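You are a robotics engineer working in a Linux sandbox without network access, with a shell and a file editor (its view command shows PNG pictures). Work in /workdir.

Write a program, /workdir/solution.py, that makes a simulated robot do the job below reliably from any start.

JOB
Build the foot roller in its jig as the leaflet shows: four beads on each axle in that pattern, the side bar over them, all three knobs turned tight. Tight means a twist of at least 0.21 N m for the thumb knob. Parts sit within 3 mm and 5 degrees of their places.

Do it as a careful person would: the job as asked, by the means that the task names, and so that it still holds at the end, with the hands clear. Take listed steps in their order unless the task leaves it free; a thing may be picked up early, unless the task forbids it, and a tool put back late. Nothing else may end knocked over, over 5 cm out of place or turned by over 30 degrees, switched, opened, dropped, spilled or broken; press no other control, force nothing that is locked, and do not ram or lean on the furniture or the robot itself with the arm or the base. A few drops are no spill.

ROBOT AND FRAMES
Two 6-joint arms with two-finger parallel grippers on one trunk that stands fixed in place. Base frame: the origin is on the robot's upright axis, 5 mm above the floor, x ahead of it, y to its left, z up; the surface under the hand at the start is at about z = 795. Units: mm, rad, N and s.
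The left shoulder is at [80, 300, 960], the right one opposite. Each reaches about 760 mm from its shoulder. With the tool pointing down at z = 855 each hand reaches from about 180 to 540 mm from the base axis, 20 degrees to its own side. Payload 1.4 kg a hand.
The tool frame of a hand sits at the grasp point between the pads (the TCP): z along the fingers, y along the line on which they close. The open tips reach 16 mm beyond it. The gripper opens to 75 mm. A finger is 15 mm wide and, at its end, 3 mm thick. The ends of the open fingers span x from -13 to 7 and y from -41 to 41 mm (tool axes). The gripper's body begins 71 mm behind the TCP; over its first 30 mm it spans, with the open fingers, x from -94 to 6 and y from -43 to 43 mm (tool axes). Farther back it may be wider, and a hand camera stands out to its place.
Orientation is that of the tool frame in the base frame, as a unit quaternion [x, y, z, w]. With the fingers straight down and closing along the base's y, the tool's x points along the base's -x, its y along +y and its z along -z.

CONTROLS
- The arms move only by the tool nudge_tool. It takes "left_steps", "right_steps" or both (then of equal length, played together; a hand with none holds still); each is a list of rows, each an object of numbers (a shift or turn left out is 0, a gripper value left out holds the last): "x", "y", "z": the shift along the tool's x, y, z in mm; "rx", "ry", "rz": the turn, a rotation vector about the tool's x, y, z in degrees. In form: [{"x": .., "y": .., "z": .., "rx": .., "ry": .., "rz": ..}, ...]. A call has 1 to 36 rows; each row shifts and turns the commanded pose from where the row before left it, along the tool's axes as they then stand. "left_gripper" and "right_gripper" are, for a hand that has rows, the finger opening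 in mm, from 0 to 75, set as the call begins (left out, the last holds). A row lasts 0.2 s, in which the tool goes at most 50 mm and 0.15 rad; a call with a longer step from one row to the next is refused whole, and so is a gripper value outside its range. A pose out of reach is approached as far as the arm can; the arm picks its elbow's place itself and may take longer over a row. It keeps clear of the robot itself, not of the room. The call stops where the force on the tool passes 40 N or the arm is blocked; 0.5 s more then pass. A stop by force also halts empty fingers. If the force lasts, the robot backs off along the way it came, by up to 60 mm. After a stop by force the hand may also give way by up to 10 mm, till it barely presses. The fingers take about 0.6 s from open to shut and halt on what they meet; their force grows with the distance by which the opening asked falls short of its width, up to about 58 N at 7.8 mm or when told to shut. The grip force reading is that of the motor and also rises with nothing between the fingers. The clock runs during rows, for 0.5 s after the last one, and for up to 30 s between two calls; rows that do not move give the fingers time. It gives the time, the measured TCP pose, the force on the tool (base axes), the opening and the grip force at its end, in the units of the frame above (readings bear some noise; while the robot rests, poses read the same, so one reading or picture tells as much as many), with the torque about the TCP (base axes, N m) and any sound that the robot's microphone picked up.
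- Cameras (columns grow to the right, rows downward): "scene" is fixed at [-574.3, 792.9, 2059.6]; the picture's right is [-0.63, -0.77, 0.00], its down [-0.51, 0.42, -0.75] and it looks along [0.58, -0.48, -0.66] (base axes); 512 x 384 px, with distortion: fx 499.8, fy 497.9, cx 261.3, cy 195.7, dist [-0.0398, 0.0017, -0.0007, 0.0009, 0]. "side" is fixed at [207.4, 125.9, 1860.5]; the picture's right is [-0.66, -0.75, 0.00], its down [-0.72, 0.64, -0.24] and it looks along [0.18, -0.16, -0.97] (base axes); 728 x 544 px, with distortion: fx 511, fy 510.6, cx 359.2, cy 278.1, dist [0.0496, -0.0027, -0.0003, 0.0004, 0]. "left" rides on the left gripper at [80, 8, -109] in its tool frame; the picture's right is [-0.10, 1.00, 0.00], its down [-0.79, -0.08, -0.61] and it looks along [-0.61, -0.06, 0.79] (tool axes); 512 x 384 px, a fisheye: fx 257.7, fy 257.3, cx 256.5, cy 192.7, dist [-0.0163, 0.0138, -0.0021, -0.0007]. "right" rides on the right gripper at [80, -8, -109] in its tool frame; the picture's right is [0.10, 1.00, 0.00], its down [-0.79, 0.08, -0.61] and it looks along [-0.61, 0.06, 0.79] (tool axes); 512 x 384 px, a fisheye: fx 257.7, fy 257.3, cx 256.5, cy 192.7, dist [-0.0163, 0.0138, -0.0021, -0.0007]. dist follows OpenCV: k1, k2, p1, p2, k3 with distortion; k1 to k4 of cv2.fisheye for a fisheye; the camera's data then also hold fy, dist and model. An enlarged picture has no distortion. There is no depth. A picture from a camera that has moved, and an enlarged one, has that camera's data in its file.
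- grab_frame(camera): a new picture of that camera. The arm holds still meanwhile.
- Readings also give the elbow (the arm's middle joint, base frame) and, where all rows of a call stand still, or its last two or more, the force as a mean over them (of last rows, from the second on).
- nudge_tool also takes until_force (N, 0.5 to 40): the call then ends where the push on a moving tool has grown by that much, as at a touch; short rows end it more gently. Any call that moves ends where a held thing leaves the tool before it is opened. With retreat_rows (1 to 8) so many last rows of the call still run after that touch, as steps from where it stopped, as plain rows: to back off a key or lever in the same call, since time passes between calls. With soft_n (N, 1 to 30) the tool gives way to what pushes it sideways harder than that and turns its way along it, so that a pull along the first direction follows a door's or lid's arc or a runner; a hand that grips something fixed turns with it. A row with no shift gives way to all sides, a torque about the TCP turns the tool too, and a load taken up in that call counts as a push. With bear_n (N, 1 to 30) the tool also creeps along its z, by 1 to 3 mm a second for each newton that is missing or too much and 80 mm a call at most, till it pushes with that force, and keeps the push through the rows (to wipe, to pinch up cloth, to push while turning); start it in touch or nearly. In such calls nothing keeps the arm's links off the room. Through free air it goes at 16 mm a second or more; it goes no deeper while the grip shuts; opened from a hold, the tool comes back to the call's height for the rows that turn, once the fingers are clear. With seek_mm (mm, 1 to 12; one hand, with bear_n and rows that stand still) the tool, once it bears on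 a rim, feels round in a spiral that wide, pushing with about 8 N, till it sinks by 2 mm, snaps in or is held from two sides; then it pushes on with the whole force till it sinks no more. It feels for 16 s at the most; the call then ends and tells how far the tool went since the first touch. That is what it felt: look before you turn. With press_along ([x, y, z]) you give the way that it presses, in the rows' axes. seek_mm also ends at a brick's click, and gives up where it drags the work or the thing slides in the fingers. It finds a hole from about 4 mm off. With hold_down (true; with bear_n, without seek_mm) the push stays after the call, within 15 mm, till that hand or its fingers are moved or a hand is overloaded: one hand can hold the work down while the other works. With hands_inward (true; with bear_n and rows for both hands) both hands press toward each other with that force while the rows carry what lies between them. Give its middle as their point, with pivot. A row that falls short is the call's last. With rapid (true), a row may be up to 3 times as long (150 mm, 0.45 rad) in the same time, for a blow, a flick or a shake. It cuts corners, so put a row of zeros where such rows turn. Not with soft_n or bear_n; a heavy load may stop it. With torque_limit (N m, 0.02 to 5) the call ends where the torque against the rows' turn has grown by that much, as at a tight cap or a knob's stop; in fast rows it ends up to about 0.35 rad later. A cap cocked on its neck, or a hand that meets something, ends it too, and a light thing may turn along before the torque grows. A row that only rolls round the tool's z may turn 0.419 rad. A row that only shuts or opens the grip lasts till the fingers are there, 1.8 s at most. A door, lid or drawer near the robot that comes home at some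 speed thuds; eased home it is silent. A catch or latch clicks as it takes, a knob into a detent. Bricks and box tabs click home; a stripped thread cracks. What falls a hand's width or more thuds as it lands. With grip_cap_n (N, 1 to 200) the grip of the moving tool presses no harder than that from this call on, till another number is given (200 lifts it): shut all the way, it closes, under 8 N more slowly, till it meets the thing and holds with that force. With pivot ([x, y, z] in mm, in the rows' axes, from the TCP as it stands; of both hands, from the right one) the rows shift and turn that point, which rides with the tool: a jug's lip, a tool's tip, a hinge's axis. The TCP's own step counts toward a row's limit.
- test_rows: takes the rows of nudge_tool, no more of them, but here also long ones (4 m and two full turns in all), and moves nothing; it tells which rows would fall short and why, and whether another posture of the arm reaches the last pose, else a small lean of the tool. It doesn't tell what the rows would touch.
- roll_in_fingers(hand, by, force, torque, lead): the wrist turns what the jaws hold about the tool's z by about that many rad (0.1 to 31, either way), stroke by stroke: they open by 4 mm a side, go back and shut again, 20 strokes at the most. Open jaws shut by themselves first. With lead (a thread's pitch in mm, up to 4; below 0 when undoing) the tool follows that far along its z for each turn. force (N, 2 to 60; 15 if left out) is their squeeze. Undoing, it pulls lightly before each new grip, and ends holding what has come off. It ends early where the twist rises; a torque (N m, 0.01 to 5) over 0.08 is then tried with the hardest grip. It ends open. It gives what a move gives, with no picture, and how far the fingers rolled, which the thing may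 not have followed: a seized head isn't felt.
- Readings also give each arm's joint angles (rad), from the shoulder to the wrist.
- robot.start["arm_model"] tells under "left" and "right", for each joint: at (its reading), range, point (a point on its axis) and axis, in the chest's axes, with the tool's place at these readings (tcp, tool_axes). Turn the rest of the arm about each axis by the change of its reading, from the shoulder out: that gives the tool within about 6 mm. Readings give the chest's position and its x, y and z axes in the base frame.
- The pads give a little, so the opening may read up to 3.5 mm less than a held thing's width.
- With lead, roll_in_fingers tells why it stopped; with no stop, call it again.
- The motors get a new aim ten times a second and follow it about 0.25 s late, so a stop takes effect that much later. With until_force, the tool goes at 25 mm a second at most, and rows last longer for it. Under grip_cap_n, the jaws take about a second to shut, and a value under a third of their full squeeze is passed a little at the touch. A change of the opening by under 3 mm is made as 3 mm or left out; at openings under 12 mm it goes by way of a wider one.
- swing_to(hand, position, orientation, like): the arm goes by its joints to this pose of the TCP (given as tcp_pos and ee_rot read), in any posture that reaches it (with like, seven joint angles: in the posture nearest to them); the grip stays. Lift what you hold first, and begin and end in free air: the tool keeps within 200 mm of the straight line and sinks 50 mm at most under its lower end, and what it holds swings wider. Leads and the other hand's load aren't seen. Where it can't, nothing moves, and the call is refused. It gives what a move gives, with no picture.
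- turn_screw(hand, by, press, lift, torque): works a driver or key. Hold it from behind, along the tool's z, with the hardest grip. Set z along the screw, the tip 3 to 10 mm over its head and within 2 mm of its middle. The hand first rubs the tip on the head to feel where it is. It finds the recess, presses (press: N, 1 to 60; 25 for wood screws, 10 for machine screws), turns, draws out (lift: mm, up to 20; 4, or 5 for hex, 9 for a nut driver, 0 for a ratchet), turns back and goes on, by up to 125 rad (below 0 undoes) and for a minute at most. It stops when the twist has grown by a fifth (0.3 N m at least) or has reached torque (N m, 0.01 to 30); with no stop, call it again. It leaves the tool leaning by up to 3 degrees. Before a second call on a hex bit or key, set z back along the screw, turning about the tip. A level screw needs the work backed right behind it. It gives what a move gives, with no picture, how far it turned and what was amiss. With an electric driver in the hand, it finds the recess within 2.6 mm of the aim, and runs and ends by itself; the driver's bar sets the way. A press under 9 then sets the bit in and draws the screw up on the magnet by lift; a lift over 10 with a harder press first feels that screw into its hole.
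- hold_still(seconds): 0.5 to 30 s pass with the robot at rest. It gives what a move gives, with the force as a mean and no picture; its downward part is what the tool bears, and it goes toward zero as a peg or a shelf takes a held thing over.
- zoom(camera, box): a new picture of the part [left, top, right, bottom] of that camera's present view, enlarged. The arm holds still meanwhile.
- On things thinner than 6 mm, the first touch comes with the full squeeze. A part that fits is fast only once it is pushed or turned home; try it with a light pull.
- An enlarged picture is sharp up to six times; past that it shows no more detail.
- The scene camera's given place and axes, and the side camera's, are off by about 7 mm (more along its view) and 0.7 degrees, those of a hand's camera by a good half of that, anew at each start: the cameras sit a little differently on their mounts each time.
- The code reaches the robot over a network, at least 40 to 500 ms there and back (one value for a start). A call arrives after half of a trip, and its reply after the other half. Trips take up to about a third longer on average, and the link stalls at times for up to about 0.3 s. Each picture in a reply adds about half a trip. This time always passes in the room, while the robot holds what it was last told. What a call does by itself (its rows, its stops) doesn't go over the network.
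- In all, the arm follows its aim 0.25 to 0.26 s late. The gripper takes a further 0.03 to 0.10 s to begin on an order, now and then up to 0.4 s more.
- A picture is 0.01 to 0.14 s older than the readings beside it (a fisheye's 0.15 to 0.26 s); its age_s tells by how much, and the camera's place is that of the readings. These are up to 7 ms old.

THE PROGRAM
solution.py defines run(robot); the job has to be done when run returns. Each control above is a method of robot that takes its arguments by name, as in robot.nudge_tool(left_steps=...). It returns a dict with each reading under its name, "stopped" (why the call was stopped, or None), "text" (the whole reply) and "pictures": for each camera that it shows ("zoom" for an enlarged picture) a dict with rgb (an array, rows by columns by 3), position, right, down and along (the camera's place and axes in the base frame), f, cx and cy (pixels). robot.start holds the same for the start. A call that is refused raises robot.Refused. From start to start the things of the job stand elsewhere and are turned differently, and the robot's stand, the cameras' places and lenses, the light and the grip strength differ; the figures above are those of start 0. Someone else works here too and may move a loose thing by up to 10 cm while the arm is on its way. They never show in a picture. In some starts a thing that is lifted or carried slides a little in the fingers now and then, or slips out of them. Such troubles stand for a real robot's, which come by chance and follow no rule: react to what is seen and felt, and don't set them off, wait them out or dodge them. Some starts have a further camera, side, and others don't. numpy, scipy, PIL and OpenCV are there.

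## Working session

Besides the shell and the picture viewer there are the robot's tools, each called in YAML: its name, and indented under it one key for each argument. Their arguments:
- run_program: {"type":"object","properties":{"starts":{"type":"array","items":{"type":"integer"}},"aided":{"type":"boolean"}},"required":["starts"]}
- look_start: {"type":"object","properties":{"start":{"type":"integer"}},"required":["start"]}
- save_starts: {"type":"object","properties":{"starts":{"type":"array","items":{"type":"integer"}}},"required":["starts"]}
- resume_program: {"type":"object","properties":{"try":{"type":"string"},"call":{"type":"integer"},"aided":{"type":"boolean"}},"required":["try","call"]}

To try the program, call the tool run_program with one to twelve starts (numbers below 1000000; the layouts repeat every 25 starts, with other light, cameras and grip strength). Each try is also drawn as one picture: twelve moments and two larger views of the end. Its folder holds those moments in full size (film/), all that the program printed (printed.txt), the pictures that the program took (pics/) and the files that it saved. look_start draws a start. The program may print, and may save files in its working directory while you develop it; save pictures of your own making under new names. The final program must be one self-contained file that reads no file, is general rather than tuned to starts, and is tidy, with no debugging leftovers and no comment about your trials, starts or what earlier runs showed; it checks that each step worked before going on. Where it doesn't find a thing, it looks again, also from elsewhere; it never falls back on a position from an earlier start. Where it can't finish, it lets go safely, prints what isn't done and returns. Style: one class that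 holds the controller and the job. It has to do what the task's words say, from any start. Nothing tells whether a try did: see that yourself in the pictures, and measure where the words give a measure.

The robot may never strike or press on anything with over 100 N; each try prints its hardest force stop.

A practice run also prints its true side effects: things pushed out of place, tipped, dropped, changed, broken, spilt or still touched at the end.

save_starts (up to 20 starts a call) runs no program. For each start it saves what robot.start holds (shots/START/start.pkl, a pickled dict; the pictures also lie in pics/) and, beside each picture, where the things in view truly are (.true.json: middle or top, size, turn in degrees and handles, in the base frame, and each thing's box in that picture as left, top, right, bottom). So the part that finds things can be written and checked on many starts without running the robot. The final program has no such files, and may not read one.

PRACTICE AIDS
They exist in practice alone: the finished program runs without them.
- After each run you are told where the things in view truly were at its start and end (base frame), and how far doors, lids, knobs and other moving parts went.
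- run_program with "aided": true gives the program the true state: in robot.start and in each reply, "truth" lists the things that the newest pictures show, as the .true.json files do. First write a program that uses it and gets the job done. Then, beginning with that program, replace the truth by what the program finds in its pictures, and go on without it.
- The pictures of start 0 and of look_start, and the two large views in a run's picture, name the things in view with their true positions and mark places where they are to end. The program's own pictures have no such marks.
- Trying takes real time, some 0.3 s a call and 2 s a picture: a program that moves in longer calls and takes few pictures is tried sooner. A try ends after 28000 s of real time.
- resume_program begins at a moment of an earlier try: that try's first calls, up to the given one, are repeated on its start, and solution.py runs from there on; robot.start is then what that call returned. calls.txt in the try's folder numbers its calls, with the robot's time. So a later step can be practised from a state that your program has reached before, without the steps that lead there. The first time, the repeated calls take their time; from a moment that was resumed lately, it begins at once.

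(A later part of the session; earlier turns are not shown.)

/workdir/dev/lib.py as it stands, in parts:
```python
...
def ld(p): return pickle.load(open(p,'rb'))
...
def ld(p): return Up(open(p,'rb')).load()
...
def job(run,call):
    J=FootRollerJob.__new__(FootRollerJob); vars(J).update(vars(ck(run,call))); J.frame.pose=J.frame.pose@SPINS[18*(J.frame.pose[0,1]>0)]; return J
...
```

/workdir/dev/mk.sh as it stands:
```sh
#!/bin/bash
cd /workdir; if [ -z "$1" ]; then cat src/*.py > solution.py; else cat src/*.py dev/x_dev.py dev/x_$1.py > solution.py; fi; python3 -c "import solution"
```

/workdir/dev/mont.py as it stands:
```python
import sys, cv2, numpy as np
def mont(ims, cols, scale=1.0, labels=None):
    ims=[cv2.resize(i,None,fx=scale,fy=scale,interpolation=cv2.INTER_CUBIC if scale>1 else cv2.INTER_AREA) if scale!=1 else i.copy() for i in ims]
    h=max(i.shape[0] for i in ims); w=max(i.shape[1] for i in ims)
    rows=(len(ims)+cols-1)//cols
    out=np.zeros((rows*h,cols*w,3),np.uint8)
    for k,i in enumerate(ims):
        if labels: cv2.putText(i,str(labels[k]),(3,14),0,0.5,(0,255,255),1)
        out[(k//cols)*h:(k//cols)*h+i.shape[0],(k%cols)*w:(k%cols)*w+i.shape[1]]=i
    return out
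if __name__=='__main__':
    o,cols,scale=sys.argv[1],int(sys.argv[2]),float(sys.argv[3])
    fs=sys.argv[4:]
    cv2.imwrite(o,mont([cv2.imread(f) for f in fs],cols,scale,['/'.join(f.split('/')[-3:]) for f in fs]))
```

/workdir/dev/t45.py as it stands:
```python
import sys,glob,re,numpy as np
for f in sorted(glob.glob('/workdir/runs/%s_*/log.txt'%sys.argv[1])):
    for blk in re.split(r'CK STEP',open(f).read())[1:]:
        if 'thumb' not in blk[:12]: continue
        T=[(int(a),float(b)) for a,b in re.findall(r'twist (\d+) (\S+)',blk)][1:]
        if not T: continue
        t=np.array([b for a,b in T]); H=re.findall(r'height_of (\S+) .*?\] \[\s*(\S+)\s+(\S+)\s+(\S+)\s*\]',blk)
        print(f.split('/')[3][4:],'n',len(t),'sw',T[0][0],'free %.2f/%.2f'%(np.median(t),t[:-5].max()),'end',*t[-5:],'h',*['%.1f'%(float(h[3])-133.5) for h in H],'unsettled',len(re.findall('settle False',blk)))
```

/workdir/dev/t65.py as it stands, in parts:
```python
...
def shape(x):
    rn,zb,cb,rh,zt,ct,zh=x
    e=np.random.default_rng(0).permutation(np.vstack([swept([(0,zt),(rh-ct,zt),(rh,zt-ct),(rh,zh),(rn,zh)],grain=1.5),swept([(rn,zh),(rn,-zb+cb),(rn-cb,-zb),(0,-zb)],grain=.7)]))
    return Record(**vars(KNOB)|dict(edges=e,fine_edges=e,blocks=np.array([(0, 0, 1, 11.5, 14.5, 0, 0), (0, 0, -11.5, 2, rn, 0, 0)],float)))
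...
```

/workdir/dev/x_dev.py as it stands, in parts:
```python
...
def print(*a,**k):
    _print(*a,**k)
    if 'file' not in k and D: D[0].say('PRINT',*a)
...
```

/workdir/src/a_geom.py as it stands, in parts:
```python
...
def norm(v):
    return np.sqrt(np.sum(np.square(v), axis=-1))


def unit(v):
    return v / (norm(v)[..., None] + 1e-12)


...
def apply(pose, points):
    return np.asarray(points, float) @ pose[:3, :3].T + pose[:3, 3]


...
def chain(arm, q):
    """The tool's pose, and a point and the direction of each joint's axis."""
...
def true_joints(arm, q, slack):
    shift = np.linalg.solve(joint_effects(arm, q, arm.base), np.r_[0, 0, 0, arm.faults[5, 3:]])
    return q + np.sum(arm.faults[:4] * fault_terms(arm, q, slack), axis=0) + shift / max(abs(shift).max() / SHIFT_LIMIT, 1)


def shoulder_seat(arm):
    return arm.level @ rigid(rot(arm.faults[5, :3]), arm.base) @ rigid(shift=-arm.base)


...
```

run_program:
  starts: [100,108,148,113,120,107,111,114,124,117,118,122]

```text
start 100: the program ran to its end; ended at 2495 s after 1086 calls; force stops 0; side effects: none; picture: runs/036_start100/film.png
truly, at the start (base frame, mm): grooved roller bead middle [558.0, -206.0, 818.0], turned -113.0 degrees; knobbly roller bead middle [506.0, 197.0, 821.0], turned -85.0 degrees; knobbly roller bead middle [333.0, -276.0, 821.0], turned -88.0 degrees; grooved roller bead middle [271.0, 151.0, 821.0], turned -112.0 degrees; smooth roller bead middle [421.0, 322.0, 812.0], turned -29.0 degrees; grooved roller bead middle [409.0, -342.0, 819.0], turned 134.0 degrees; grooved roller bead middle [269.0, 252.0, 821.0], turned -108.0 degrees; smooth roller bead middle [325.0, -347.0, 818.0], turned -60.0 degrees; grooved roller bead middle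 [305.0, -188.0, 821.0], turned -21.0 degrees; knobbly roller bead middle [536.0, -316.0, 821.0], turned 11.0 degrees; knobbly roller bead middle [350.0, 104.0, 821.0], turned 116.0 degrees; grooved roller bead middle [346.0, 280.0, 817.0], turned -62.0 degrees; roller side bar middle [368.0, -35.0, 824.0], turned -88.0 degrees; thumb knob middle [284.0, -105.0, 820.0], turned -1.0 degrees; thumb knob middle [418.0, 133.0, 820.0], turned -145.0 degrees; thumb knob middle [281.0, 80.0, 820.0], turned -168.0 degrees
truly, at the end (base frame, mm): grooved roller bead middle [468.0, -91.0, 837.0], turned -70.0 degrees; knobbly roller bead middle [464.0, 29.0, 889.0], turned -75.0 degrees; knobbly roller bead middle [468.0, -91.0, 863.0], turned -56.0 degrees; grooved roller bead middle [464.0, 29.0, 837.0], turned -90.0 degrees; smooth roller bead middle [465.0, -31.0, 915.0], turned -87.0 degrees; grooved roller bead middle [467.0, -91.0, 915.0], turned -101.0 degrees; grooved roller bead middle [465.0, -31.0, 889.0], turned -104.0 degrees; smooth roller bead middle [466.0, -32.0, 837.0], turned 42.0 degrees; grooved roller bead middle [466.0, -31.0, 863.0], turned 14.0 degrees; knobbly roller bead middle [468.0, -91.0, 889.0], turned -24.0 degrees; knobbly roller bead middle [464.0, 29.0, 863.0], turned 108.0 degrees; grooved roller bead middle [464.0, 29.0, 915.0], turned 161.0 degrees; roller side bar middle [465.0, -32.0, 938.0], turned -89.0 degrees; thumb knob middle [466.0, -31.0, 957.0], turned -43.0 degrees; thumb knob middle [467.0, -91.0, 957.0], turned 176.0 degrees; thumb knob middle [465.0, 29.0, 957.0], turned 149.0 degrees
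Looking again, as the knobbly bead isn't where it was seen.
The foot roller is built and its three knobs are tight.

start 108: the program ran to its end; ended at 3235 s after 1356 calls; force stops 0; side effects: none; picture: runs/036_start108/film.png
truly, at the start (base frame, mm): grooved roller bead middle [235.0, -99.0, 810.0], turned 42.0 degrees; knobbly roller bead middle [495.0, 165.0, 812.0], turned 92.0 degrees; knobbly roller bead middle [225.0, -243.0, 808.0], turned 49.0 degrees; grooved roller bead middle [258.0, 167.0, 812.0], turned -172.0 degrees; smooth roller bead middle [417.0, 241.0, 812.0], turned -48.0 degrees; grooved roller bead middle [328.0, -328.0, 808.0], turned 148.0 degrees; grooved roller bead middle [271.0, 293.0, 810.0], turned -79.0 degrees; smooth roller bead middle [424.0, -326.0, 808.0], turned 42.0 degrees; grooved roller bead middle [305.0, -183.0, 812.0], turned 100.0 degrees; knobbly roller bead middle [525.0, -242.0, 808.0], turned -86.0 degrees; knobbly roller bead middle [375.0, 151.0, 812.0], turned -90.0 degrees; grooved roller bead middle [349.0, 248.0, 812.0], turned 1.0 degrees; roller side bar middle [338.0, -14.0, 815.0], turned -90.0 degrees; thumb knob middle [501.0, 78.0, 811.0], turned 67.0 degrees; thumb knob middle [409.0, -142.0, 811.0], turned -170.0 degrees; thumb knob middle [224.0, -174.0, 805.0], turned -91.0 degrees
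truly, at the end (base frame, mm): grooved roller bead middle [436.0, 48.0, 906.0], turned 169.0 degrees; knobbly roller bead middle [436.0, 48.0, 854.0], turned 60.0 degrees; knobbly roller bead middle [437.0, 48.0, 880.0], turned 60.0 degrees; grooved roller bead middle [436.0, -13.0, 854.0], turned -171.0 degrees; smooth roller bead middle [436.0, -12.0, 828.0], turned -122.0 degrees; grooved roller bead middle [436.0, -73.0, 906.0], turned -89.0 degrees; grooved roller bead middle [437.0, -12.0, 880.0], turned 144.0 degrees; smooth roller bead middle [437.0, -12.0, 906.0], turned 151.0 degrees; grooved roller bead middle [436.0, -73.0, 828.0], turned 82.0 degrees; knobbly roller bead middle [436.0, -73.0, 854.0], turned -42.0 degrees; knobbly roller bead middle [436.0, -72.0, 880.0], turned -131.0 degrees; grooved roller bead middle [436.0, 48.0, 828.0], turned -24.0 degrees; roller side bar middle [435.0, -12.0, 929.0], turned -90.0 degrees; thumb knob middle [436.0, 48.0, 948.0], turned -4.0 degrees; thumb knob middle [436.0, -12.0, 948.0], turned 115.0 degrees; thumb knob middle [436.0, -72.0, 948.0], turned -95.0 degrees
Looking again, as the fingers missed the knobbly bead.
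Looking again, as the fingers missed the thumb knob.
The foot roller is built and its three knobs are tight.

start 148: the program ran to its end; ended at 2119 s after 1105 calls; force stops 0; side effects: none; picture: runs/036_start148/film.png
truly, at the start (base frame, mm): grooved roller bead middle [530.0, -203.0, 828.0], turned -86.0 degrees; knobbly roller bead middle [647.0, 232.0, 824.0], turned 104.0 degrees; knobbly roller bead middle [454.0, -342.0, 828.0], turned 55.0 degrees; grooved roller bead middle [387.0, 120.0, 828.0], turned 115.0 degrees; smooth roller bead middle [540.0, 219.0, 828.0], turned -107.0 degrees; grooved roller bead middle [516.0, -280.0, 828.0], turned 96.0 degrees; grooved roller bead middle [366.0, 232.0, 828.0], turned -87.0 degrees; smooth roller bead middle [628.0, -303.0, 828.0], turned -25.0 degrees; grooved roller bead middle [390.0, -240.0, 826.0], turned -62.0 degrees; knobbly roller bead middle [679.0, -180.0, 824.0], turned 89.0 degrees; knobbly roller bead middle [650.0, 138.0, 826.0], turned 7.0 degrees; grooved roller bead middle [487.0, 298.0, 819.0], turned -76.0 degrees; roller side bar middle [442.0, -131.0, 823.0], turned -2.0 degrees; thumb knob middle [404.0, 20.0, 827.0], turned -86.0 degrees; thumb knob middle [386.0, -27.0, 827.0], turned 80.0 degrees; thumb knob middle [475.0, 150.0, 827.0], turned 12.0 degrees
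truly, at the end (base frame, mm): grooved roller bead middle [578.0, -34.0, 896.0], turned -115.0 degrees; knobbly roller bead middle [575.0, 26.0, 870.0], turned 46.0 degrees; knobbly roller bead middle [582.0, -94.0, 870.0], turned 103.0 degrees; grooved roller bead middle [575.0, 25.0, 844.0], turned 88.0 degrees; smooth roller bead middle [579.0, -34.0, 844.0], turned -80.0 degrees; grooved roller bead middle [582.0, -93.0, 844.0], turned 125.0 degrees; grooved roller bead middle [578.0, -34.0, 870.0], turned -135.0 degrees; smooth roller bead middle [578.0, -34.0, 922.0], turned 36.0 degrees; grooved roller bead middle [582.0, -94.0, 922.0], turned -31.0 degrees; knobbly roller bead middle [582.0, -94.0, 896.0], turned 124.0 degrees; knobbly roller bead middle [574.0, 26.0, 896.0], turned -42.0 degrees; grooved roller bead middle [574.0, 26.0, 922.0], turned -121.0 degrees; roller side bar middle [578.0, -35.0, 945.0], turned -87.0 degrees; thumb knob middle [582.0, -94.0, 964.0], turned -105.0 degrees; thumb knob middle [578.0, -34.0, 964.0], turned 62.0 degrees; thumb knob middle [575.0, 26.0, 964.0], turned 10.0 degrees
The foot roller is built and its three knobs are tight.

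start 113: the program ran to its end; ended at 2361 s after 1093 calls; force stops 0; side effects: none; picture: runs/036_start113/film.png
truly, at the start (base frame, mm): grooved roller bead middle [489.0, -204.0, 823.0], turned 58.0 degrees; knobbly roller bead middle [532.0, 258.0, 819.0], turned -132.0 degrees; knobbly roller bead middle [317.0, -382.0, 814.0], turned -108.0 degrees; grooved roller bead middle [455.0, 126.0, 823.0], turned -160.0 degrees; smooth roller bead middle [296.0, 251.0, 823.0], turned 87.0 degrees; grooved roller bead middle [436.0, -384.0, 814.0], turned -75.0 degrees; grooved roller bead middle [361.0, 313.0, 814.0], turned 31.0 degrees; smooth roller bead middle [487.0, -272.0, 823.0], turned -87.0 degrees; grooved roller bead middle [326.0, -245.0, 823.0], turned -78.0 degrees; knobbly roller bead middle [390.0, -261.0, 823.0], turned -2.0 degrees; knobbly roller bead middle [364.0, 136.0, 823.0], turned 1.0 degrees; grooved roller bead middle [443.0, 204.0, 823.0], turned -92.0 degrees; roller side bar middle [357.0, -38.0, 826.0], turned -87.0 degrees; thumb knob middle [250.0, -124.0, 812.0], turned 23.0 degrees; thumb knob middle [376.0, -166.0, 821.0], turned -112.0 degrees; thumb knob middle [284.0, 146.0, 821.0], turned -40.0 degrees
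truly, at the end (base frame, mm): grooved roller bead middle [458.0, -92.0, 839.0], turned 45.0 degrees; knobbly roller bead middle [453.0, 28.0, 865.0], turned 169.0 degrees; knobbly roller bead middle [452.0, 27.0, 891.0], turned -6.0 degrees; grooved roller bead middle [452.0, 27.0, 839.0], turned -169.0 degrees; smooth roller bead middle [455.0, -33.0, 917.0], turned 89.0 degrees; grooved roller bead middle [452.0, 28.0, 917.0], turned -9.0 degrees; grooved roller bead middle [457.0, -93.0, 917.0], turned -27.0 degrees; smooth roller bead middle [455.0, -33.0, 839.0], turned -92.0 degrees; grooved roller bead middle [455.0, -32.0, 891.0], turned -48.0 degrees; knobbly roller bead middle [458.0, -93.0, 891.0], turned 36.0 degrees; knobbly roller bead middle [458.0, -93.0, 865.0], turned -13.0 degrees; grooved roller bead middle [455.0, -33.0, 865.0], turned -146.0 degrees; roller side bar middle [455.0, -33.0, 939.0], turned -88.0 degrees; thumb knob middle [453.0, 27.0, 959.0], turned 61.0 degrees; thumb knob middle [455.0, -33.0, 959.0], turned -122.0 degrees; thumb knob middle [458.0, -93.0, 959.0], turned -97.0 degrees
Looking again, as the knobbly bead isn't where it was seen.
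The foot roller is built and its three knobs are tight.

start 120: the program ran to its end; ended at 2445 s after 1142 calls; force stops 0; side effects: none; picture: runs/036_start120/film.png
truly, at the start (base frame, mm): grooved roller bead middle [591.0, -201.0, 814.0], turned -23.0 degrees; knobbly roller bead middle [506.0, 21.0, 818.0], turned 1.0 degrees; knobbly roller bead middle [370.0, -474.0, 809.0], turned 90.0 degrees; grooved roller bead middle [342.0, 9.0, 818.0], turned 170.0 degrees; smooth roller bead middle [459.0, 84.0, 818.0], turned -69.0 degrees; grooved roller bead middle [452.0, -464.0, 809.0], turned 176.0 degrees; grooved roller bead middle [326.0, 121.0, 818.0], turned 95.0 degrees; smooth roller bead middle [378.0, -387.0, 818.0], turned -101.0 degrees; grooved roller bead middle [332.0, -282.0, 818.0], turned -128.0 degrees; knobbly roller bead middle [546.0, -337.0, 818.0], turned 92.0 degrees; knobbly roller bead middle [588.0, -17.0, 815.0], turned 2.0 degrees; grooved roller bead middle [422.0, 265.0, 809.0], turned -100.0 degrees; roller side bar middle [404.0, -113.0, 821.0], turned -91.0 degrees; thumb knob middle [298.0, 63.0, 807.0], turned 180.0 degrees; thumb knob middle [335.0, -225.0, 816.0], turned 179.0 degrees; thumb knob middle [296.0, -144.0, 809.0], turned -51.0 degrees
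truly, at the end (base frame, mm): grooved roller bead middle [503.0, -114.0, 860.0], turned -23.0 degrees; knobbly roller bead middle [504.0, -54.0, 860.0], turned 37.0 degrees; knobbly roller bead middle [500.0, -174.0, 886.0], turned 157.0 degrees; grooved roller bead middle [501.0, -174.0, 834.0], turned 156.0 degrees; smooth roller bead middle [503.0, -114.0, 912.0], turned -75.0 degrees; grooved roller bead middle [503.0, -114.0, 886.0], turned -129.0 degrees; grooved roller bead middle [505.0, -55.0, 834.0], turned 96.0 degrees; smooth roller bead middle [503.0, -114.0, 834.0], turned -76.0 degrees; grooved roller bead middle [500.0, -174.0, 912.0], turned -129.0 degrees; knobbly roller bead middle [500.0, -175.0, 860.0], turned 135.0 degrees; knobbly roller bead middle [504.0, -54.0, 886.0], turned -23.0 degrees; grooved roller bead middle [503.0, -54.0, 912.0], turned -147.0 degrees; roller side bar middle [502.0, -114.0, 934.0], turned -92.0 degrees; thumb knob middle [501.0, -174.0, 954.0], turned -176.0 degrees; thumb knob middle [502.0, -114.0, 954.0], turned 170.0 degrees; thumb knob middle [504.0, -54.0, 954.0], turned -100.0 degrees
The foot roller is built and its three knobs are tight.

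start 107: the program ran to its end; ended at 2181 s after 1025 calls; force stops 0; side effects: none; picture: runs/036_start107/film.png
truly, at the start (base frame, mm): grooved roller bead middle [337.0, -196.0, 814.0], turned -93.0 degrees; knobbly roller bead middle [619.0, 30.0, 810.0], turned -90.0 degrees; knobbly roller bead middle [506.0, -403.0, 814.0], turned -126.0 degrees; grooved roller bead middle [343.0, 22.0, 814.0], turned 26.0 degrees; smooth roller bead middle [494.0, 138.0, 814.0], turned -22.0 degrees; grooved roller bead middle [295.0, -403.0, 810.0], turned 109.0 degrees; grooved roller bead middle [563.0, 146.0, 814.0], turned 106.0 degrees; smooth roller bead middle [358.0, -468.0, 805.0], turned -96.0 degrees; grooved roller bead middle [519.0, -310.0, 814.0], turned -12.0 degrees; knobbly roller bead middle [589.0, -409.0, 811.0], turned 131.0 degrees; knobbly roller bead middle [525.0, 23.0, 814.0], turned -101.0 degrees; grooved roller bead middle [434.0, 267.0, 805.0], turned 143.0 degrees; roller side bar middle [426.0, -113.0, 817.0], turned -94.0 degrees; thumb knob middle [354.0, -290.0, 812.0], turned -68.0 degrees; thumb knob middle [460.0, 23.0, 812.0], turned -84.0 degrees; thumb knob middle [411.0, 42.0, 812.0], turned -96.0 degrees
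truly, at the end (base frame, mm): grooved roller bead middle [523.0, -118.0, 882.0], turned -59.0 degrees; knobbly roller bead middle [527.0, -59.0, 882.0], turned -124.0 degrees; knobbly roller bead middle [519.0, -179.0, 856.0], turned -71.0 degrees; grooved roller bead middle [519.0, -178.0, 830.0], turned 1.0 degrees; smooth roller bead middle [523.0, -118.0, 830.0], turned -41.0 degrees; grooved roller bead middle [519.0, -178.0, 908.0], turned -148.0 degrees; grooved roller bead middle [527.0, -59.0, 830.0], turned 76.0 degrees; smooth roller bead middle [523.0, -118.0, 908.0], turned -14.0 degrees; grooved roller bead middle [523.0, -119.0, 856.0], turned 46.0 degrees; knobbly roller bead middle [519.0, -179.0, 882.0], turned 176.0 degrees; knobbly roller bead middle [528.0, -58.0, 856.0], turned -73.0 degrees; grooved roller bead middle [527.0, -59.0, 908.0], turned 101.0 degrees; roller side bar middle [523.0, -119.0, 930.0], turned -94.0 degrees; thumb knob middle [524.0, -118.0, 950.0], turned -66.0 degrees; thumb knob middle [528.0, -59.0, 950.0], turned -102.0 degrees; thumb knob middle [519.0, -178.0, 950.0], turned -160.0 degrees
The foot roller is built and its three knobs are tight.

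start 111: the program ran to its end; ended at 2263 s after 1133 calls; force stops 0; side effects: none; picture: runs/036_start111/film.png
truly, at the start (base frame, mm): grooved roller bead middle [588.0, -291.0, 829.0], turned 123.0 degrees; knobbly roller bead middle [599.0, 193.0, 826.0], turned -83.0 degrees; knobbly roller bead middle [521.0, -279.0, 829.0], turned -12.0 degrees; grooved roller bead middle [609.0, 36.0, 824.0], turned 130.0 degrees; smooth roller bead middle [402.0, 296.0, 824.0], turned -173.0 degrees; grooved roller bead middle [504.0, -349.0, 820.0], turned -51.0 degrees; grooved roller bead middle [466.0, 334.0, 820.0], turned -76.0 degrees; smooth roller bead middle [427.0, -363.0, 820.0], turned 68.0 degrees; grooved roller bead middle [339.0, -191.0, 829.0], turned -122.0 degrees; knobbly roller bead middle [410.0, -218.0, 829.0], turned 23.0 degrees; knobbly roller bead middle [494.0, 120.0, 829.0], turned 36.0 degrees; grooved roller bead middle [531.0, 216.0, 829.0], turned 15.0 degrees; roller side bar middle [422.0, -19.0, 832.0], turned -89.0 degrees; thumb knob middle [313.0, 72.0, 818.0], turned 109.0 degrees; thumb knob middle [338.0, 160.0, 827.0], turned -105.0 degrees; thumb knob middle [361.0, 89.0, 827.0], turned -166.0 degrees
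truly, at the end (base frame, mm): grooved roller bead middle [520.0, -16.0, 897.0], turned -168.0 degrees; knobbly roller bead middle [518.0, 44.0, 897.0], turned -128.0 degrees; knobbly roller bead middle [520.0, -76.0, 897.0], turned 24.0 degrees; grooved roller bead middle [518.0, 44.0, 923.0], turned 110.0 degrees; smooth roller bead middle [520.0, -16.0, 923.0], turned -90.0 degrees; grooved roller bead middle [520.0, -76.0, 923.0], turned 20.0 degrees; grooved roller bead middle [519.0, -16.0, 871.0], turned -90.0 degrees; smooth roller bead middle [520.0, -16.0, 845.0], turned 93.0 degrees; grooved roller bead middle [521.0, -75.0, 845.0], turned -112.0 degrees; knobbly roller bead middle [520.0, -76.0, 871.0], turned 52.0 degrees; knobbly roller bead middle [519.0, 45.0, 871.0], turned 53.0 degrees; grooved roller bead middle [519.0, 44.0, 845.0], turned -34.0 degrees; roller side bar middle [519.0, -16.0, 945.0], turned -89.0 degrees; thumb knob middle [519.0, 44.0, 965.0], turned 90.0 degrees; thumb knob middle [521.0, -76.0, 965.0], turned -155.0 degrees; thumb knob middle [520.0, -16.0, 965.0], turned 147.0 degrees
Looking again, as the smooth bead isn't where it was seen.
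The foot roller is built and its three knobs are tight.

start 114: the program ran to its end; ended at 2314 s after 983 calls; force stops 0; side effects: none; picture: runs/036_start114/film.png
truly, at the start (base frame, mm): grooved roller bead middle [375.0, -206.0, 820.0], turned -162.0 degrees; knobbly roller bead middle [524.0, 86.0, 816.0], turned -150.0 degrees; knobbly roller bead middle [248.0, -355.0, 818.0], turned -70.0 degrees; grooved roller bead middle [448.0, 105.0, 820.0], turned -73.0 degrees; smooth roller bead middle [254.0, 145.0, 820.0], turned -41.0 degrees; grooved roller bead middle [448.0, -306.0, 820.0], turned -98.0 degrees; grooved roller bead middle [403.0, 328.0, 811.0], turned 68.0 degrees; smooth roller bead middle [424.0, -405.0, 811.0], turned 11.0 degrees; grooved roller bead middle [525.0, -249.0, 818.0], turned -48.0 degrees; knobbly roller bead middle [261.0, -159.0, 820.0], turned -4.0 degrees; knobbly roller bead middle [368.0, 125.0, 820.0], turned 34.0 degrees; grooved roller bead middle [327.0, 235.0, 820.0], turned -45.0 degrees; roller side bar middle [340.0, -53.0, 823.0], turned -89.0 degrees; thumb knob middle [228.0, 35.0, 810.0], turned -41.0 degrees; thumb knob middle [268.0, -55.0, 819.0], turned -89.0 degrees; thumb knob middle [333.0, -278.0, 819.0], turned -24.0 degrees
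truly, at the end (base frame, mm): grooved roller bead middle [439.0, -109.0, 836.0], turned -146.0 degrees; knobbly roller bead middle [438.0, 11.0, 862.0], turned 154.0 degrees; knobbly roller bead middle [438.0, 11.0, 888.0], turned 100.0 degrees; grooved roller bead middle [438.0, 10.0, 836.0], turned -91.0 degrees; smooth roller bead middle [439.0, -50.0, 914.0], turned -20.0 degrees; grooved roller bead middle [439.0, -50.0, 862.0], turned -94.0 degrees; grooved roller bead middle [439.0, -109.0, 914.0], turned 2.0 degrees; smooth roller bead middle [439.0, -50.0, 836.0], turned 18.0 degrees; grooved roller bead middle [438.0, 10.0, 914.0], turned 29.0 degrees; knobbly roller bead middle [440.0, -110.0, 862.0], turned -33.0 degrees; knobbly roller bead middle [440.0, -110.0, 888.0], turned 21.0 degrees; grooved roller bead middle [439.0, -50.0, 888.0], turned -97.0 degrees; roller side bar middle [438.0, -50.0, 937.0], turned -89.0 degrees; thumb knob middle [437.0, 10.0, 956.0], turned -117.0 degrees; thumb knob middle [439.0, -110.0, 956.0], turned -133.0 degrees; thumb knob middle [438.0, -50.0, 956.0], turned -14.0 degrees
The foot roller is built and its three knobs are tight.

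start 124: the program ran to its end; ended at 2061 s after 949 calls; force stops 0; side effects: none; picture: runs/036_start124/film.png
truly, at the start (base frame, mm): grooved roller bead middle [365.0, -231.0, 814.0], turned 109.0 degrees; knobbly roller bead middle [503.0, 85.0, 814.0], turned -148.0 degrees; knobbly roller bead middle [286.0, -349.0, 814.0], turned 71.0 degrees; grooved roller bead middle [226.0, -9.0, 810.0], turned 176.0 degrees; smooth roller bead middle [455.0, 203.0, 814.0], turned 82.0 degrees; grooved roller bead middle [386.0, -371.0, 814.0], turned -143.0 degrees; grooved roller bead middle [366.0, 119.0, 814.0], turned 113.0 degrees; smooth roller bead middle [460.0, -359.0, 814.0], turned 167.0 degrees; grooved roller bead middle [264.0, -215.0, 814.0], turned 7.0 degrees; knobbly roller bead middle [378.0, -300.0, 814.0], turned -151.0 degrees; knobbly roller bead middle [227.0, 91.0, 811.0], turned 139.0 degrees; grooved roller bead middle [222.0, 194.0, 810.0], turned 123.0 degrees; roller side bar middle [339.0, -76.0, 817.0], turned -89.0 degrees; thumb knob middle [395.0, 63.0, 813.0], turned -78.0 degrees; thumb knob middle [268.0, -77.0, 813.0], turned -89.0 degrees; thumb knob middle [307.0, -278.0, 813.0], turned 150.0 degrees
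truly, at the end (base frame, mm): grooved roller bead middle [439.0, -132.0, 830.0], turned 125.0 degrees; knobbly roller bead middle [437.0, -12.0, 856.0], turned -171.0 degrees; knobbly roller bead middle [438.0, -133.0, 882.0], turned 100.0 degrees; grooved roller bead middle [438.0, -132.0, 908.0], turned 63.0 degrees; smooth roller bead middle [437.0, -72.0, 908.0], turned 48.0 degrees; grooved roller bead middle [437.0, -73.0, 856.0], turned -107.0 degrees; grooved roller bead middle [437.0, -12.0, 830.0], turned 114.0 degrees; smooth roller bead middle [437.0, -73.0, 830.0], turned -103.0 degrees; grooved roller bead middle [437.0, -73.0, 882.0], turned -12.0 degrees; knobbly roller bead middle [438.0, -132.0, 856.0], turned -125.0 degrees; knobbly roller bead middle [437.0, -12.0, 882.0], turned 23.0 degrees; grooved roller bead middle [437.0, -12.0, 908.0], turned 11.0 degrees; roller side bar middle [437.0, -73.0, 931.0], turned -89.0 degrees; thumb knob middle [437.0, -12.0, 950.0], turned -101.0 degrees; thumb knob middle [438.0, -72.0, 950.0], turned -127.0 degrees; thumb knob middle [439.0, -132.0, 950.0], turned 126.0 degrees
The foot roller is built and its three knobs are tight.

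start 117: the program ran to its end; ended at 2239 s after 1088 calls; force stops 0; side effects: none; picture: runs/036_start117/film.png
truly, at the start (base frame, mm): grooved roller bead middle [416.0, -227.0, 825.0], turned 117.0 degrees; knobbly roller bead middle [548.0, 80.0, 825.0], turned 156.0 degrees; knobbly roller bead middle [292.0, -352.0, 825.0], turned 47.0 degrees; grooved roller bead middle [319.0, 81.0, 825.0], turned 81.0 degrees; smooth roller bead middle [446.0, 226.0, 823.0], turned 160.0 degrees; grooved roller bead middle [443.0, -360.0, 825.0], turned 13.0 degrees; grooved roller bead middle [342.0, 234.0, 822.0], turned -69.0 degrees; smooth roller bead middle [362.0, -387.0, 822.0], turned 10.0 degrees; grooved roller bead middle [344.0, -270.0, 825.0], turned -66.0 degrees; knobbly roller bead middle [517.0, -349.0, 825.0], turned 121.0 degrees; knobbly roller bead middle [548.0, 141.0, 825.0], turned -93.0 degrees; grooved roller bead middle [364.0, 150.0, 825.0], turned 25.0 degrees; roller side bar middle [389.0, -79.0, 828.0], turned -93.0 degrees; thumb knob middle [336.0, -207.0, 824.0], turned -91.0 degrees; thumb knob middle [439.0, 93.0, 824.0], turned -45.0 degrees; thumb knob middle [317.0, -46.0, 824.0], turned 161.0 degrees
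truly, at the end (base frame, mm): grooved roller bead middle [484.0, -142.0, 841.0], turned 138.0 degrees; knobbly roller bead middle [491.0, -22.0, 893.0], turned 123.0 degrees; knobbly roller bead middle [485.0, -142.0, 893.0], turned 136.0 degrees; grooved roller bead middle [485.0, -142.0, 919.0], turned 63.0 degrees; smooth roller bead middle [488.0, -82.0, 919.0], turned 22.0 degrees; grooved roller bead middle [488.0, -82.0, 867.0], turned 91.0 degrees; grooved roller bead middle [491.0, -22.0, 919.0], turned 163.0 degrees; smooth roller bead middle [488.0, -82.0, 841.0], turned 111.0 degrees; grooved roller bead middle [488.0, -82.0, 893.0], turned -9.0 degrees; knobbly roller bead middle [485.0, -143.0, 867.0], turned 161.0 degrees; knobbly roller bead middle [491.0, -23.0, 867.0], turned -91.0 degrees; grooved roller bead middle [491.0, -22.0, 841.0], turned -3.0 degrees; roller side bar middle [487.0, -83.0, 942.0], turned -93.0 degrees; thumb knob middle [491.0, -22.0, 961.0], turned -78.0 degrees; thumb knob middle [487.0, -82.0, 961.0], turned -81.0 degrees; thumb knob middle [484.0, -142.0, 961.0], turned 116.0 degrees
Looking again, as the thumb knob left the fingers.
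The foot roller is built and its three knobs are tight.

start 118: the program ran to its end; ended at 2396 s after 1005 calls; force stops 0; side effects: none; picture: runs/036_start118/film.png
truly, at the start (base frame, mm): grooved roller bead middle [350.0, -291.0, 818.0], turned 100.0 degrees; knobbly roller bead middle [529.0, 65.0, 816.0], turned 16.0 degrees; knobbly roller bead middle [399.0, -468.0, 809.0], turned 0.0 degrees; grooved roller bead middle [274.0, 65.0, 818.0], turned 83.0 degrees; smooth roller bead middle [458.0, 197.0, 818.0], turned 72.0 degrees; grooved roller bead middle [280.0, -359.0, 818.0], turned -134.0 degrees; grooved roller bead middle [232.0, 146.0, 809.0], turned -160.0 degrees; smooth roller bead middle [349.0, -399.0, 814.0], turned -167.0 degrees; grooved roller bead middle [241.0, -219.0, 816.0], turned -6.0 degrees; knobbly roller bead middle [526.0, -270.0, 816.0], turned -46.0 degrees; knobbly roller bead middle [396.0, 60.0, 818.0], turned -156.0 degrees; grooved roller bead middle [282.0, 237.0, 809.0], turned 150.0 degrees; roller side bar middle [347.0, -85.0, 821.0], turned -91.0 degrees; thumb knob middle [276.0, -18.0, 817.0], turned -91.0 degrees; thumb knob middle [275.0, -84.0, 817.0], turned -91.0 degrees; thumb knob middle [236.0, -161.0, 808.0], turned 45.0 degrees
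truly, at the end (base frame, mm): grooved roller bead middle [444.0, -145.0, 834.0], turned 137.0 degrees; knobbly roller bead middle [446.0, -25.0, 860.0], turned -23.0 degrees; knobbly roller bead middle [443.0, -145.0, 886.0], turned 65.0 degrees; grooved roller bead middle [446.0, -25.0, 834.0], turned 94.0 degrees; smooth roller bead middle [445.0, -86.0, 834.0], turned 42.0 degrees; grooved roller bead middle [445.0, -85.0, 860.0], turned -92.0 degrees; grooved roller bead middle [444.0, -146.0, 912.0], turned -128.0 degrees; smooth roller bead middle [445.0, -85.0, 912.0], turned -35.0 degrees; grooved roller bead middle [446.0, -25.0, 912.0], turned -27.0 degrees; knobbly roller bead middle [446.0, -26.0, 886.0], turned -2.0 degrees; knobbly roller bead middle [443.0, -145.0, 860.0], turned -178.0 degrees; grooved roller bead middle [445.0, -86.0, 886.0], turned 180.0 degrees; roller side bar middle [444.0, -86.0, 935.0], turned -91.0 degrees; thumb knob middle [444.0, -146.0, 954.0], turned -149.0 degrees; thumb knob middle [445.0, -86.0, 954.0], turned -130.0 degrees; thumb knob middle [446.0, -26.0, 954.0], turned 53.0 degrees
The foot roller is built and its three knobs are tight.

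start 122: the program ran to its end; ended at 2876 s after 1212 calls; force stops 0; side effects: none; picture: runs/036_start122/film.png
truly, at the start (base frame, mm): grooved roller bead middle [557.0, -83.0, 817.0], turned 29.0 degrees; knobbly roller bead middle [512.0, 264.0, 821.0], turned -132.0 degrees; knobbly roller bead middle [307.0, -170.0, 821.0], turned -77.0 degrees; grooved roller bead middle [405.0, 245.0, 821.0], turned 90.0 degrees; smooth roller bead middle [373.0, 415.0, 812.0], turned 132.0 degrees; grooved roller bead middle [329.0, -315.0, 812.0], turned 104.0 degrees; grooved roller bead middle [289.0, 313.0, 821.0], turned -113.0 degrees; smooth roller bead middle [403.0, -217.0, 821.0], turned -162.0 degrees; grooved roller bead middle [264.0, 128.0, 821.0], turned -68.0 degrees; knobbly roller bead middle [302.0, -105.0, 821.0], turned 109.0 degrees; knobbly roller bead middle [500.0, 362.0, 821.0], turned -139.0 degrees; grooved roller bead middle [382.0, 302.0, 821.0], turned -86.0 degrees; roller side bar middle [377.0, 59.0, 824.0], turned -93.0 degrees; thumb knob middle [252.0, 234.0, 819.0], turned -20.0 degrees; thumb knob middle [398.0, -76.0, 819.0], turned 38.0 degrees; thumb knob middle [292.0, 63.0, 819.0], turned -56.0 degrees
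truly, at the end (base frame, mm): grooved roller bead middle [464.0, 8.0, 837.0], turned 62.0 degrees; knobbly roller bead middle [456.0, 128.0, 863.0], turned -167.0 degrees; knobbly roller bead middle [463.0, 8.0, 863.0], turned -85.0 degrees; grooved roller bead middle [460.0, 68.0, 863.0], turned 44.0 degrees; smooth roller bead middle [460.0, 68.0, 915.0], turned 69.0 degrees; grooved roller bead middle [456.0, 128.0, 915.0], turned -164.0 degrees; grooved roller bead middle [464.0, 9.0, 915.0], turned 155.0 degrees; smooth roller bead middle [460.0, 68.0, 837.0], turned -158.0 degrees; grooved roller bead middle [460.0, 68.0, 889.0], turned -58.0 degrees; knobbly roller bead middle [463.0, 8.0, 889.0], turned 114.0 degrees; knobbly roller bead middle [456.0, 128.0, 889.0], turned 177.0 degrees; grooved roller bead middle [456.0, 127.0, 837.0], turned -98.0 degrees; roller side bar middle [459.0, 68.0, 937.0], turned -86.0 degrees; thumb knob middle [464.0, 8.0, 957.0], turned -65.0 degrees; thumb knob middle [460.0, 68.0, 957.0], turned 48.0 degrees; thumb knob middle [456.0, 128.0, 957.0], turned -74.0 degrees
Looking again, as the knobbly bead left the fingers.
Looking again, as the thumb knob left the fingers.
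The foot roller is built and its three knobs are tight.
```

```bash
cd /workdir && rm -rf dev/src_036 && cp -r src dev/src_036 && dev/mk.sh && grep -H "TEXT\|STOP" runs/036*/log.txt | cut -c1-170 | head -20; grep -B6 "missed" runs/036_start108/log.txt | cut -c1-170 | head -30; cd dev; export OMP_NUM_THREADS=1; python3 t45.py 036 2>&1 | cut -c1-200 | head -40
```

```text
runs/036_start108/log.txt:[345 767] TEXT left hand out of reach, approached as far as the arm can: row 7 (row 7: the arm would meet the robot's body; short by 6.0 mm and 
runs/036_start108/log.txt:[347 768] TEXT left hand out of reach, approached as far as the arm can: row 1 (row 1: the arm would meet the robot's body; short by 12.0 mm and
runs/036_start108/log.txt:[915 2118] TEXT the right forearm leant on something, up to 5 N
runs/036_start108/log.txt:[916 2119] TEXT the right forearm leant on something, up to 7 N
runs/036_start108/log.txt:[917 2120] TEXT the right forearm leant on something, up to 8 N
runs/036_start108/log.txt:[918 2121] TEXT the right forearm leant on something, up to 8 N
runs/036_start108/log.txt:[919 2122] TEXT the right forearm leant on something, up to 9 N
runs/036_start108/log.txt:[920 2123] TEXT the right forearm leant on something, up to 11 N
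runs/036_start108/log.txt:[921 2124] TEXT the right forearm leant on something, up to 11 N
runs/036_start108/log.txt:[922 2126] TEXT the right forearm leant on something, up to 10 N
runs/036_start108/log.txt:[923 2129] TEXT the right forearm leant on something, up to 4 N
runs/036_start117/log.txt:[810 1676] STOP stopped in row 8 (right hand): the held thing left the tool; the commanded pose is now the measured one
runs/036_start117/log.txt:[810 1676] TEXT stopped in row 8 (right hand): the held thing left the tool; the commanded pose is now the measured one
runs/036_start122/log.txt:[211 484] STOP stopped in row 6 (right hand): the held thing left the tool; the commanded pose is now the measured one
runs/036_start122/log.txt:[211 484] TEXT stopped in row 6 (right hand): the held thing left the tool; the commanded pose is now the measured one
runs/036_start122/log.txt:[801 1847] STOP stopped in row 10 (right hand): the held thing left the tool; the commanded pose is now the measured one
runs/036_start122/log.txt:[801 1847] TEXT stopped in row 10 (right hand): the held thing left the tool; the commanded pose is now the measured one
[339 742] CK STEP 8 knobbly bead t=1572
[339 742] take left k(224,-243,18 t17) lean 40 head -143 merit 5.1
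[345 767] TEXT left hand out of reach, approached as far as the arm can: row 7 (row 7: the arm would meet the robot's body; short by 6.0 mm and 0.0 rad)
[347 768] TEXT left hand out of reach, approached as far as the arm can: row 1 (row 1: the arm would meet the robot's body; short by 12.0 mm and 0.017 rad)
[348 770]   settle False 2 [-0.5 -0.0 -0.0 | 1.5 0.0 10.9]
[350 774]   fit@344 take 0.70 [0.6 -0.3 0.4 | -2.8 -3.0 -0.4]
[350 774] PRINT Looking again, as the fingers missed the knobbly bead.
--
[920 2123] TEXT the right forearm leant on something, up to 11 N
[921 2124] TEXT the right forearm leant on something, up to 11 N
[921 2124]   settle False 6 [1.5 -1.9 -0.2 | 6.6 5.0 9.3]
[922 2126] TEXT the right forearm leant on something, up to 10 N
[923 2129] TEXT the right forearm leant on something, up to 4 N
[923 2129]   fit@914 take 0.75 [0.2 0.2 -0.0 | 0.2 0.5 0.2]
[923 2129] PRINT Looking again, as the fingers missed the thumb knob.
start100 n 32 sw 140 free 0.06/0.11 end 0.02 0.05 0.11 0.56 0.55 h 5.5 5.4 3.6 1.6 -0.4 -0.2 unsettled 0
start100 n 43 sw 140 free 0.07/0.11 end 0.07 0.06 0.44 0.49 0.7 h 5.6 5.6 3.7 0.4 -0.1 0.1 unsettled 0
start100 n 29 sw 140 free 0.06/0.10 end 0.04 0.03 0.23 0.52 0.5 h 5.6 5.5 3.7 1.8 -0.2 -0.6 unsettled 0
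start107 n 29 sw 130 free 0.06/0.10 end 0.08 0.09 0.17 0.48 0.76 h 5.3 5.3 3.8 2.0 -0.1 -1.3 unsettled 0
start107 n 27 sw 140 free 0.06/0.12 end 0.05 0.04 0.13 0.5 0.58 h 5.8 5.8 3.8 1.7 -0.1 0.1 unsettled 0
start107 n 39 sw 100 free 0.07/0.10 end 0.08 0.03 0.23 0.63 0.75 h 5.6 5.6 4.1 2.9 1.1 0.0 0.1 unsettled 0
start108 n 28 sw 140 free 0.07/0.12 end 0.08 0.08 0.24 0.47 0.65 h 5.5 5.5 3.6 1.7 -0.2 -0.2 unsettled 0
start108 n 33 sw 140 free 0.06/0.10 end 0.09 0.06 0.42 0.71 0.59 h 5.5 5.6 3.5 1.3 -0.4 -0.2 unsettled 1
start108 n 28 sw 140 free 0.06/0.09 end 0.06 0.09 0.4 0.56 0.64 h 5.7 5.7 3.8 1.7 -0.5 -0.1 unsettled 0
start111 n 31 sw 120 free 0.06/0.10 end 0.03 0.14 0.46 0.57 0.49 h 5.4 5.3 3.9 2.2 0.1 -0.7 unsettled 0
start111 n 30 sw 130 free 0.06/0.10 end 0.04 0.16 0.38 0.67 0.63 h 5.8 5.7 3.9 2.2 0.3 0.5 unsettled 0
start111 n 31 sw 120 free 0.06/0.10 end 0.07 0.27 0.65 0.45 0.64 h 5.7 5.7 4.0 2.4 0.7 -0.1 unsettled 0
start113 n 27 sw 140 free 0.06/0.09 end 0.07 0.06 0.21 0.52 0.54 h 5.6 5.6 3.8 1.7 -0.3 -0.4 unsettled 0
start113 n 42 sw 140 free 0.06/0.12 end 0.06 0.05 0.17 0.5 0.81 h 5.7 5.7 3.7 0.6 0.0 0.1 unsettled 0
start113 n 29 sw 140 free 0.07/0.13 end 0.06 0.07 0.34 0.6 0.56 h 5.8 5.8 3.7 1.8 -0.2 -0.3 unsettled 0
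start114 n 27 sw 140 free 0.06/0.11 end 0.08 0.08 0.26 0.56 0.68 h 5.5 5.4 3.7 1.7 -0.2 -0.2 unsettled 0
start114 n 42 sw 140 free 0.05/0.09 end 0.05 0.1 0.06 0.57 0.73 h 5.8 5.8 3.7 0.9 -0.7 0.1 unsettled 0
start114 n 29 sw 140 free 0.05/0.10 end 0.08 0.07 0.39 0.65 0.59 h 5.4 5.5 3.8 1.7 -0.2 -0.2 unsettled 0
start117 n 27 sw 140 free 0.07/0.10 end 0.08 0.06 0.18 0.51 0.48 h 5.1 5.1 3.6 1.7 -0.3 -0.2 unsettled 0
start117 n 32 sw 140 free 0.06/0.09 end 0.08 0.08 0.1 0.52 0.77 h 6.1 6.1 3.4 1.5 -0.5 -0.1 unsettled 0
start117 n 38 sw 110 free 0.07/0.11 end 0.05 0.06 0.18 0.51 0.56 h 5.7 5.7 4.3 2.4 0.3 -0.1 0.1 unsettled 0
start118 n 28 sw 140 free 0.06/0.10 end 0.05 0.24 0.3 0.73 0.58 h 5.5 5.5 3.7 1.7 -0.4 -0.6 unsettled 0
start118 n 28 sw 140 free 0.06/0.11 end 0.03 0.07 0.51 0.42 0.66 h 5.9 6.0 3.6 1.7 -0.2 0.2 unsettled 0
start118 n 35 sw 120 free 0.06/0.12 end 0.07 0.22 0.61 0.46 0.7 h 5.5 5.5 3.9 2.2 0.2 -0.2 unsettled 0
start120 n 34 sw 130 free 0.07/0.10 end 0.06 0.06 0.29 0.54 0.75 h 5.1 5.2 3.5 1.7 -0.2 -1.4 unsettled 0
start120 n 42 sw 140 free 0.07/0.12 end 0.1 0.04 0.11 0.5 0.65 h 6.0 5.9 3.6 0.8 -0.6 0.1 unsettled 0
start120 n 30 sw 120 free 0.07/0.14 end 0.07 0.08 0.38 0.67 0.68 h 5.6 5.6 4.1 2.4 0.7 0.1 unsettled 0
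start122 n 35 sw 130 free 0.06/0.10 end 0.06 0.16 0.42 0.58 0.57 h 5.4 5.4 3.8 1.9 0.1 -0.2 unsettled 0
start122 n 30 sw 130 free 0.07/0.10 end 0.08 0.11 0.43 0.7 0.57 h 5.8 5.7 3.9 2.0 0.0 0.1 unsettled 0
start122 n 28 sw 140 free 0.06/0.10 end 0.05 0.05 0.29 0.6 0.58 h 5.5 5.5 3.8 1.7 -0.2 -0.1 unsettled 0
start124 n 28 sw 140 free 0.06/0.10 end 0.1 0.27 0.61 0.34 0.48 h 5.5 5.5 3.6 1.7 -0.2 -0.2 unsettled 0
start124 n 27 sw 140 free 0.06/0.08 end 0.09 0.05 0.21 0.55 0.64 h 5.7 5.7 3.8 1.8 0.0 -0.1 unsettled 0
start124 n 29 sw 140 free 0.07/0.11 end 0.09 0.08 0.26 0.5 0.53 h 5.7 5.7 3.7 1.8 -0.1 -0.6 unsettled 0
start148 n 39 sw 80 free 0.07/0.11 end 0.08 0.08 0.21 0.51 0.52 h 5.4 5.4 4.3 3.3 2.1 1.0 -0.1 0.1 unsettled 0
start148 n 39 sw 90 free 0.07/0.10 end 0.06 0.08 0.26 0.56 0.61 h 5.9 5.9 4.4 3.1 1.9 0.6 0.1 unsettled 0
start148 n 39 sw 90 free 0.07/0.11 end 0.13 0.08 0.29 0.68 0.82 h 5.7 5.7 4.3 3.0 1.8 0.5 -0.7 unsettled 0
```

View /workdir/runs/036_start108/film.png

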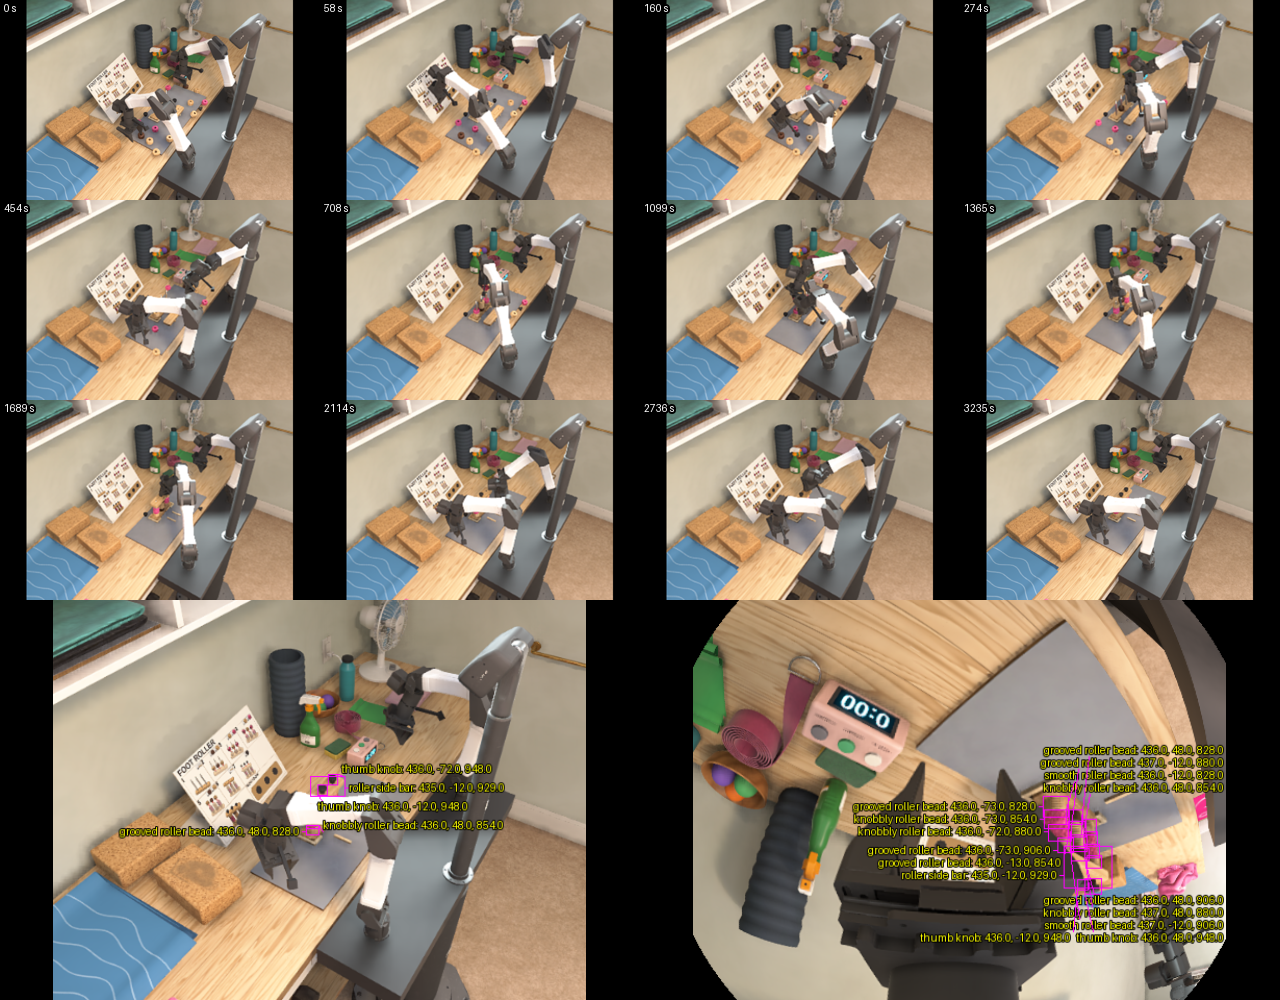

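```bash
cd /workdir/dev && export OMP_NUM_THREADS=1; awk -F'[][ ]+' '$2>=900 && $2<=1070' ../runs/036_start108/log.txt | grep -E " take |set_down|STEP" | cut -c1-120; cat > t99.py <<'E'
from lib import *
import re
def probe(run,calls=None):
    arms,data,moves=ld(f'/workdir/runs/{run}/data.pkl'); R=[]; last=None
    leant={int(m[1]) for l in open(f'/workdir/runs/{run}/log.txt') if (m:=re.match(r'\[(\d+) .*leant',l))}
    cks=sorted(int(f.split('ck_')[1][:-4]) for f in glob.glob(f'/workdir/runs/{run}/ck_*.pkl'))
    for c,tag,m in moves:
        if c<cks[0]: continue
        k=max(x for x in cks if x<=c)
        if k!=last:
            J=job(run,c); last=k; P=np.vstack([apply(t.pose,t.shape.skin) for t in J.built+[J.frame]]); P=P[P[:,2]>100]
        for a,mm in zip(arms,m):
            if norm(mm[1]-mm[2])<1e-3: continue
            q=true_joints(a,mm[1],np.zeros(6)); _,Jt,ax=chain(a,q); S=shoulder_seat(a); Jt=apply(S,Jt); ax=ax@S[:3,:3].T
            u=unit(Jt[2]-Jt[3]); B=np.array([u,ax[2],np.cross(ax[2],u)]); L=(P-Jt[3])@B.T
            d=np.hypot(norm(L[:,1:]),np.minimum(L[:,0],0)); i=d.argmin()
            if d[i]<75: R.append((round(d[i]),c,tag,a.name,L[i].round().tolist(),c in leant))
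    seen=[]
    for r in sorted(R,key=lambda r:(not r[5],r)):
        if all(abs(r[1]-s[1])>25 for s in seen): seen.append(r)
    return seen
A=[]
for d in sorted(glob.glob('/workdir/runs/03[1236]*')+glob.glob('/workdir/runs/02[89]*')):
    run=d.split('/')[-1]; A+=[(*r,run) for r in probe(run)]
for r in sorted(A)[:30]: print(r)
print([r for r in A if r[5]])
E
python3 t99.py | cut -c1-400
```

```text
[911 2083] take right T(402,-198,21 t65) lean 40 head 130 merit 9.1
[923 2129]   fit@914 take 0.75 [0.2 0.2 -0.0 | 0.2 0.5 0.2]
[1026 2345] take left T(402,-198,21 t67) lean 20 head -57 merit 9.7
[1037 2400]   fit@1032 take 0.47 [-0.0 -0.0 0.1 | -0.3 -2.0 0.2]
[1037 2400] set_down T(360,160,20 t0)
[1044 2420] take right T(360,160,20 t0) lean 30 head 60 merit 11.3
[1055 2450]   fit@1050 take 0.67 [-0.0 0.2 0.0 | -2.9 1.0 0.2]
[]
```

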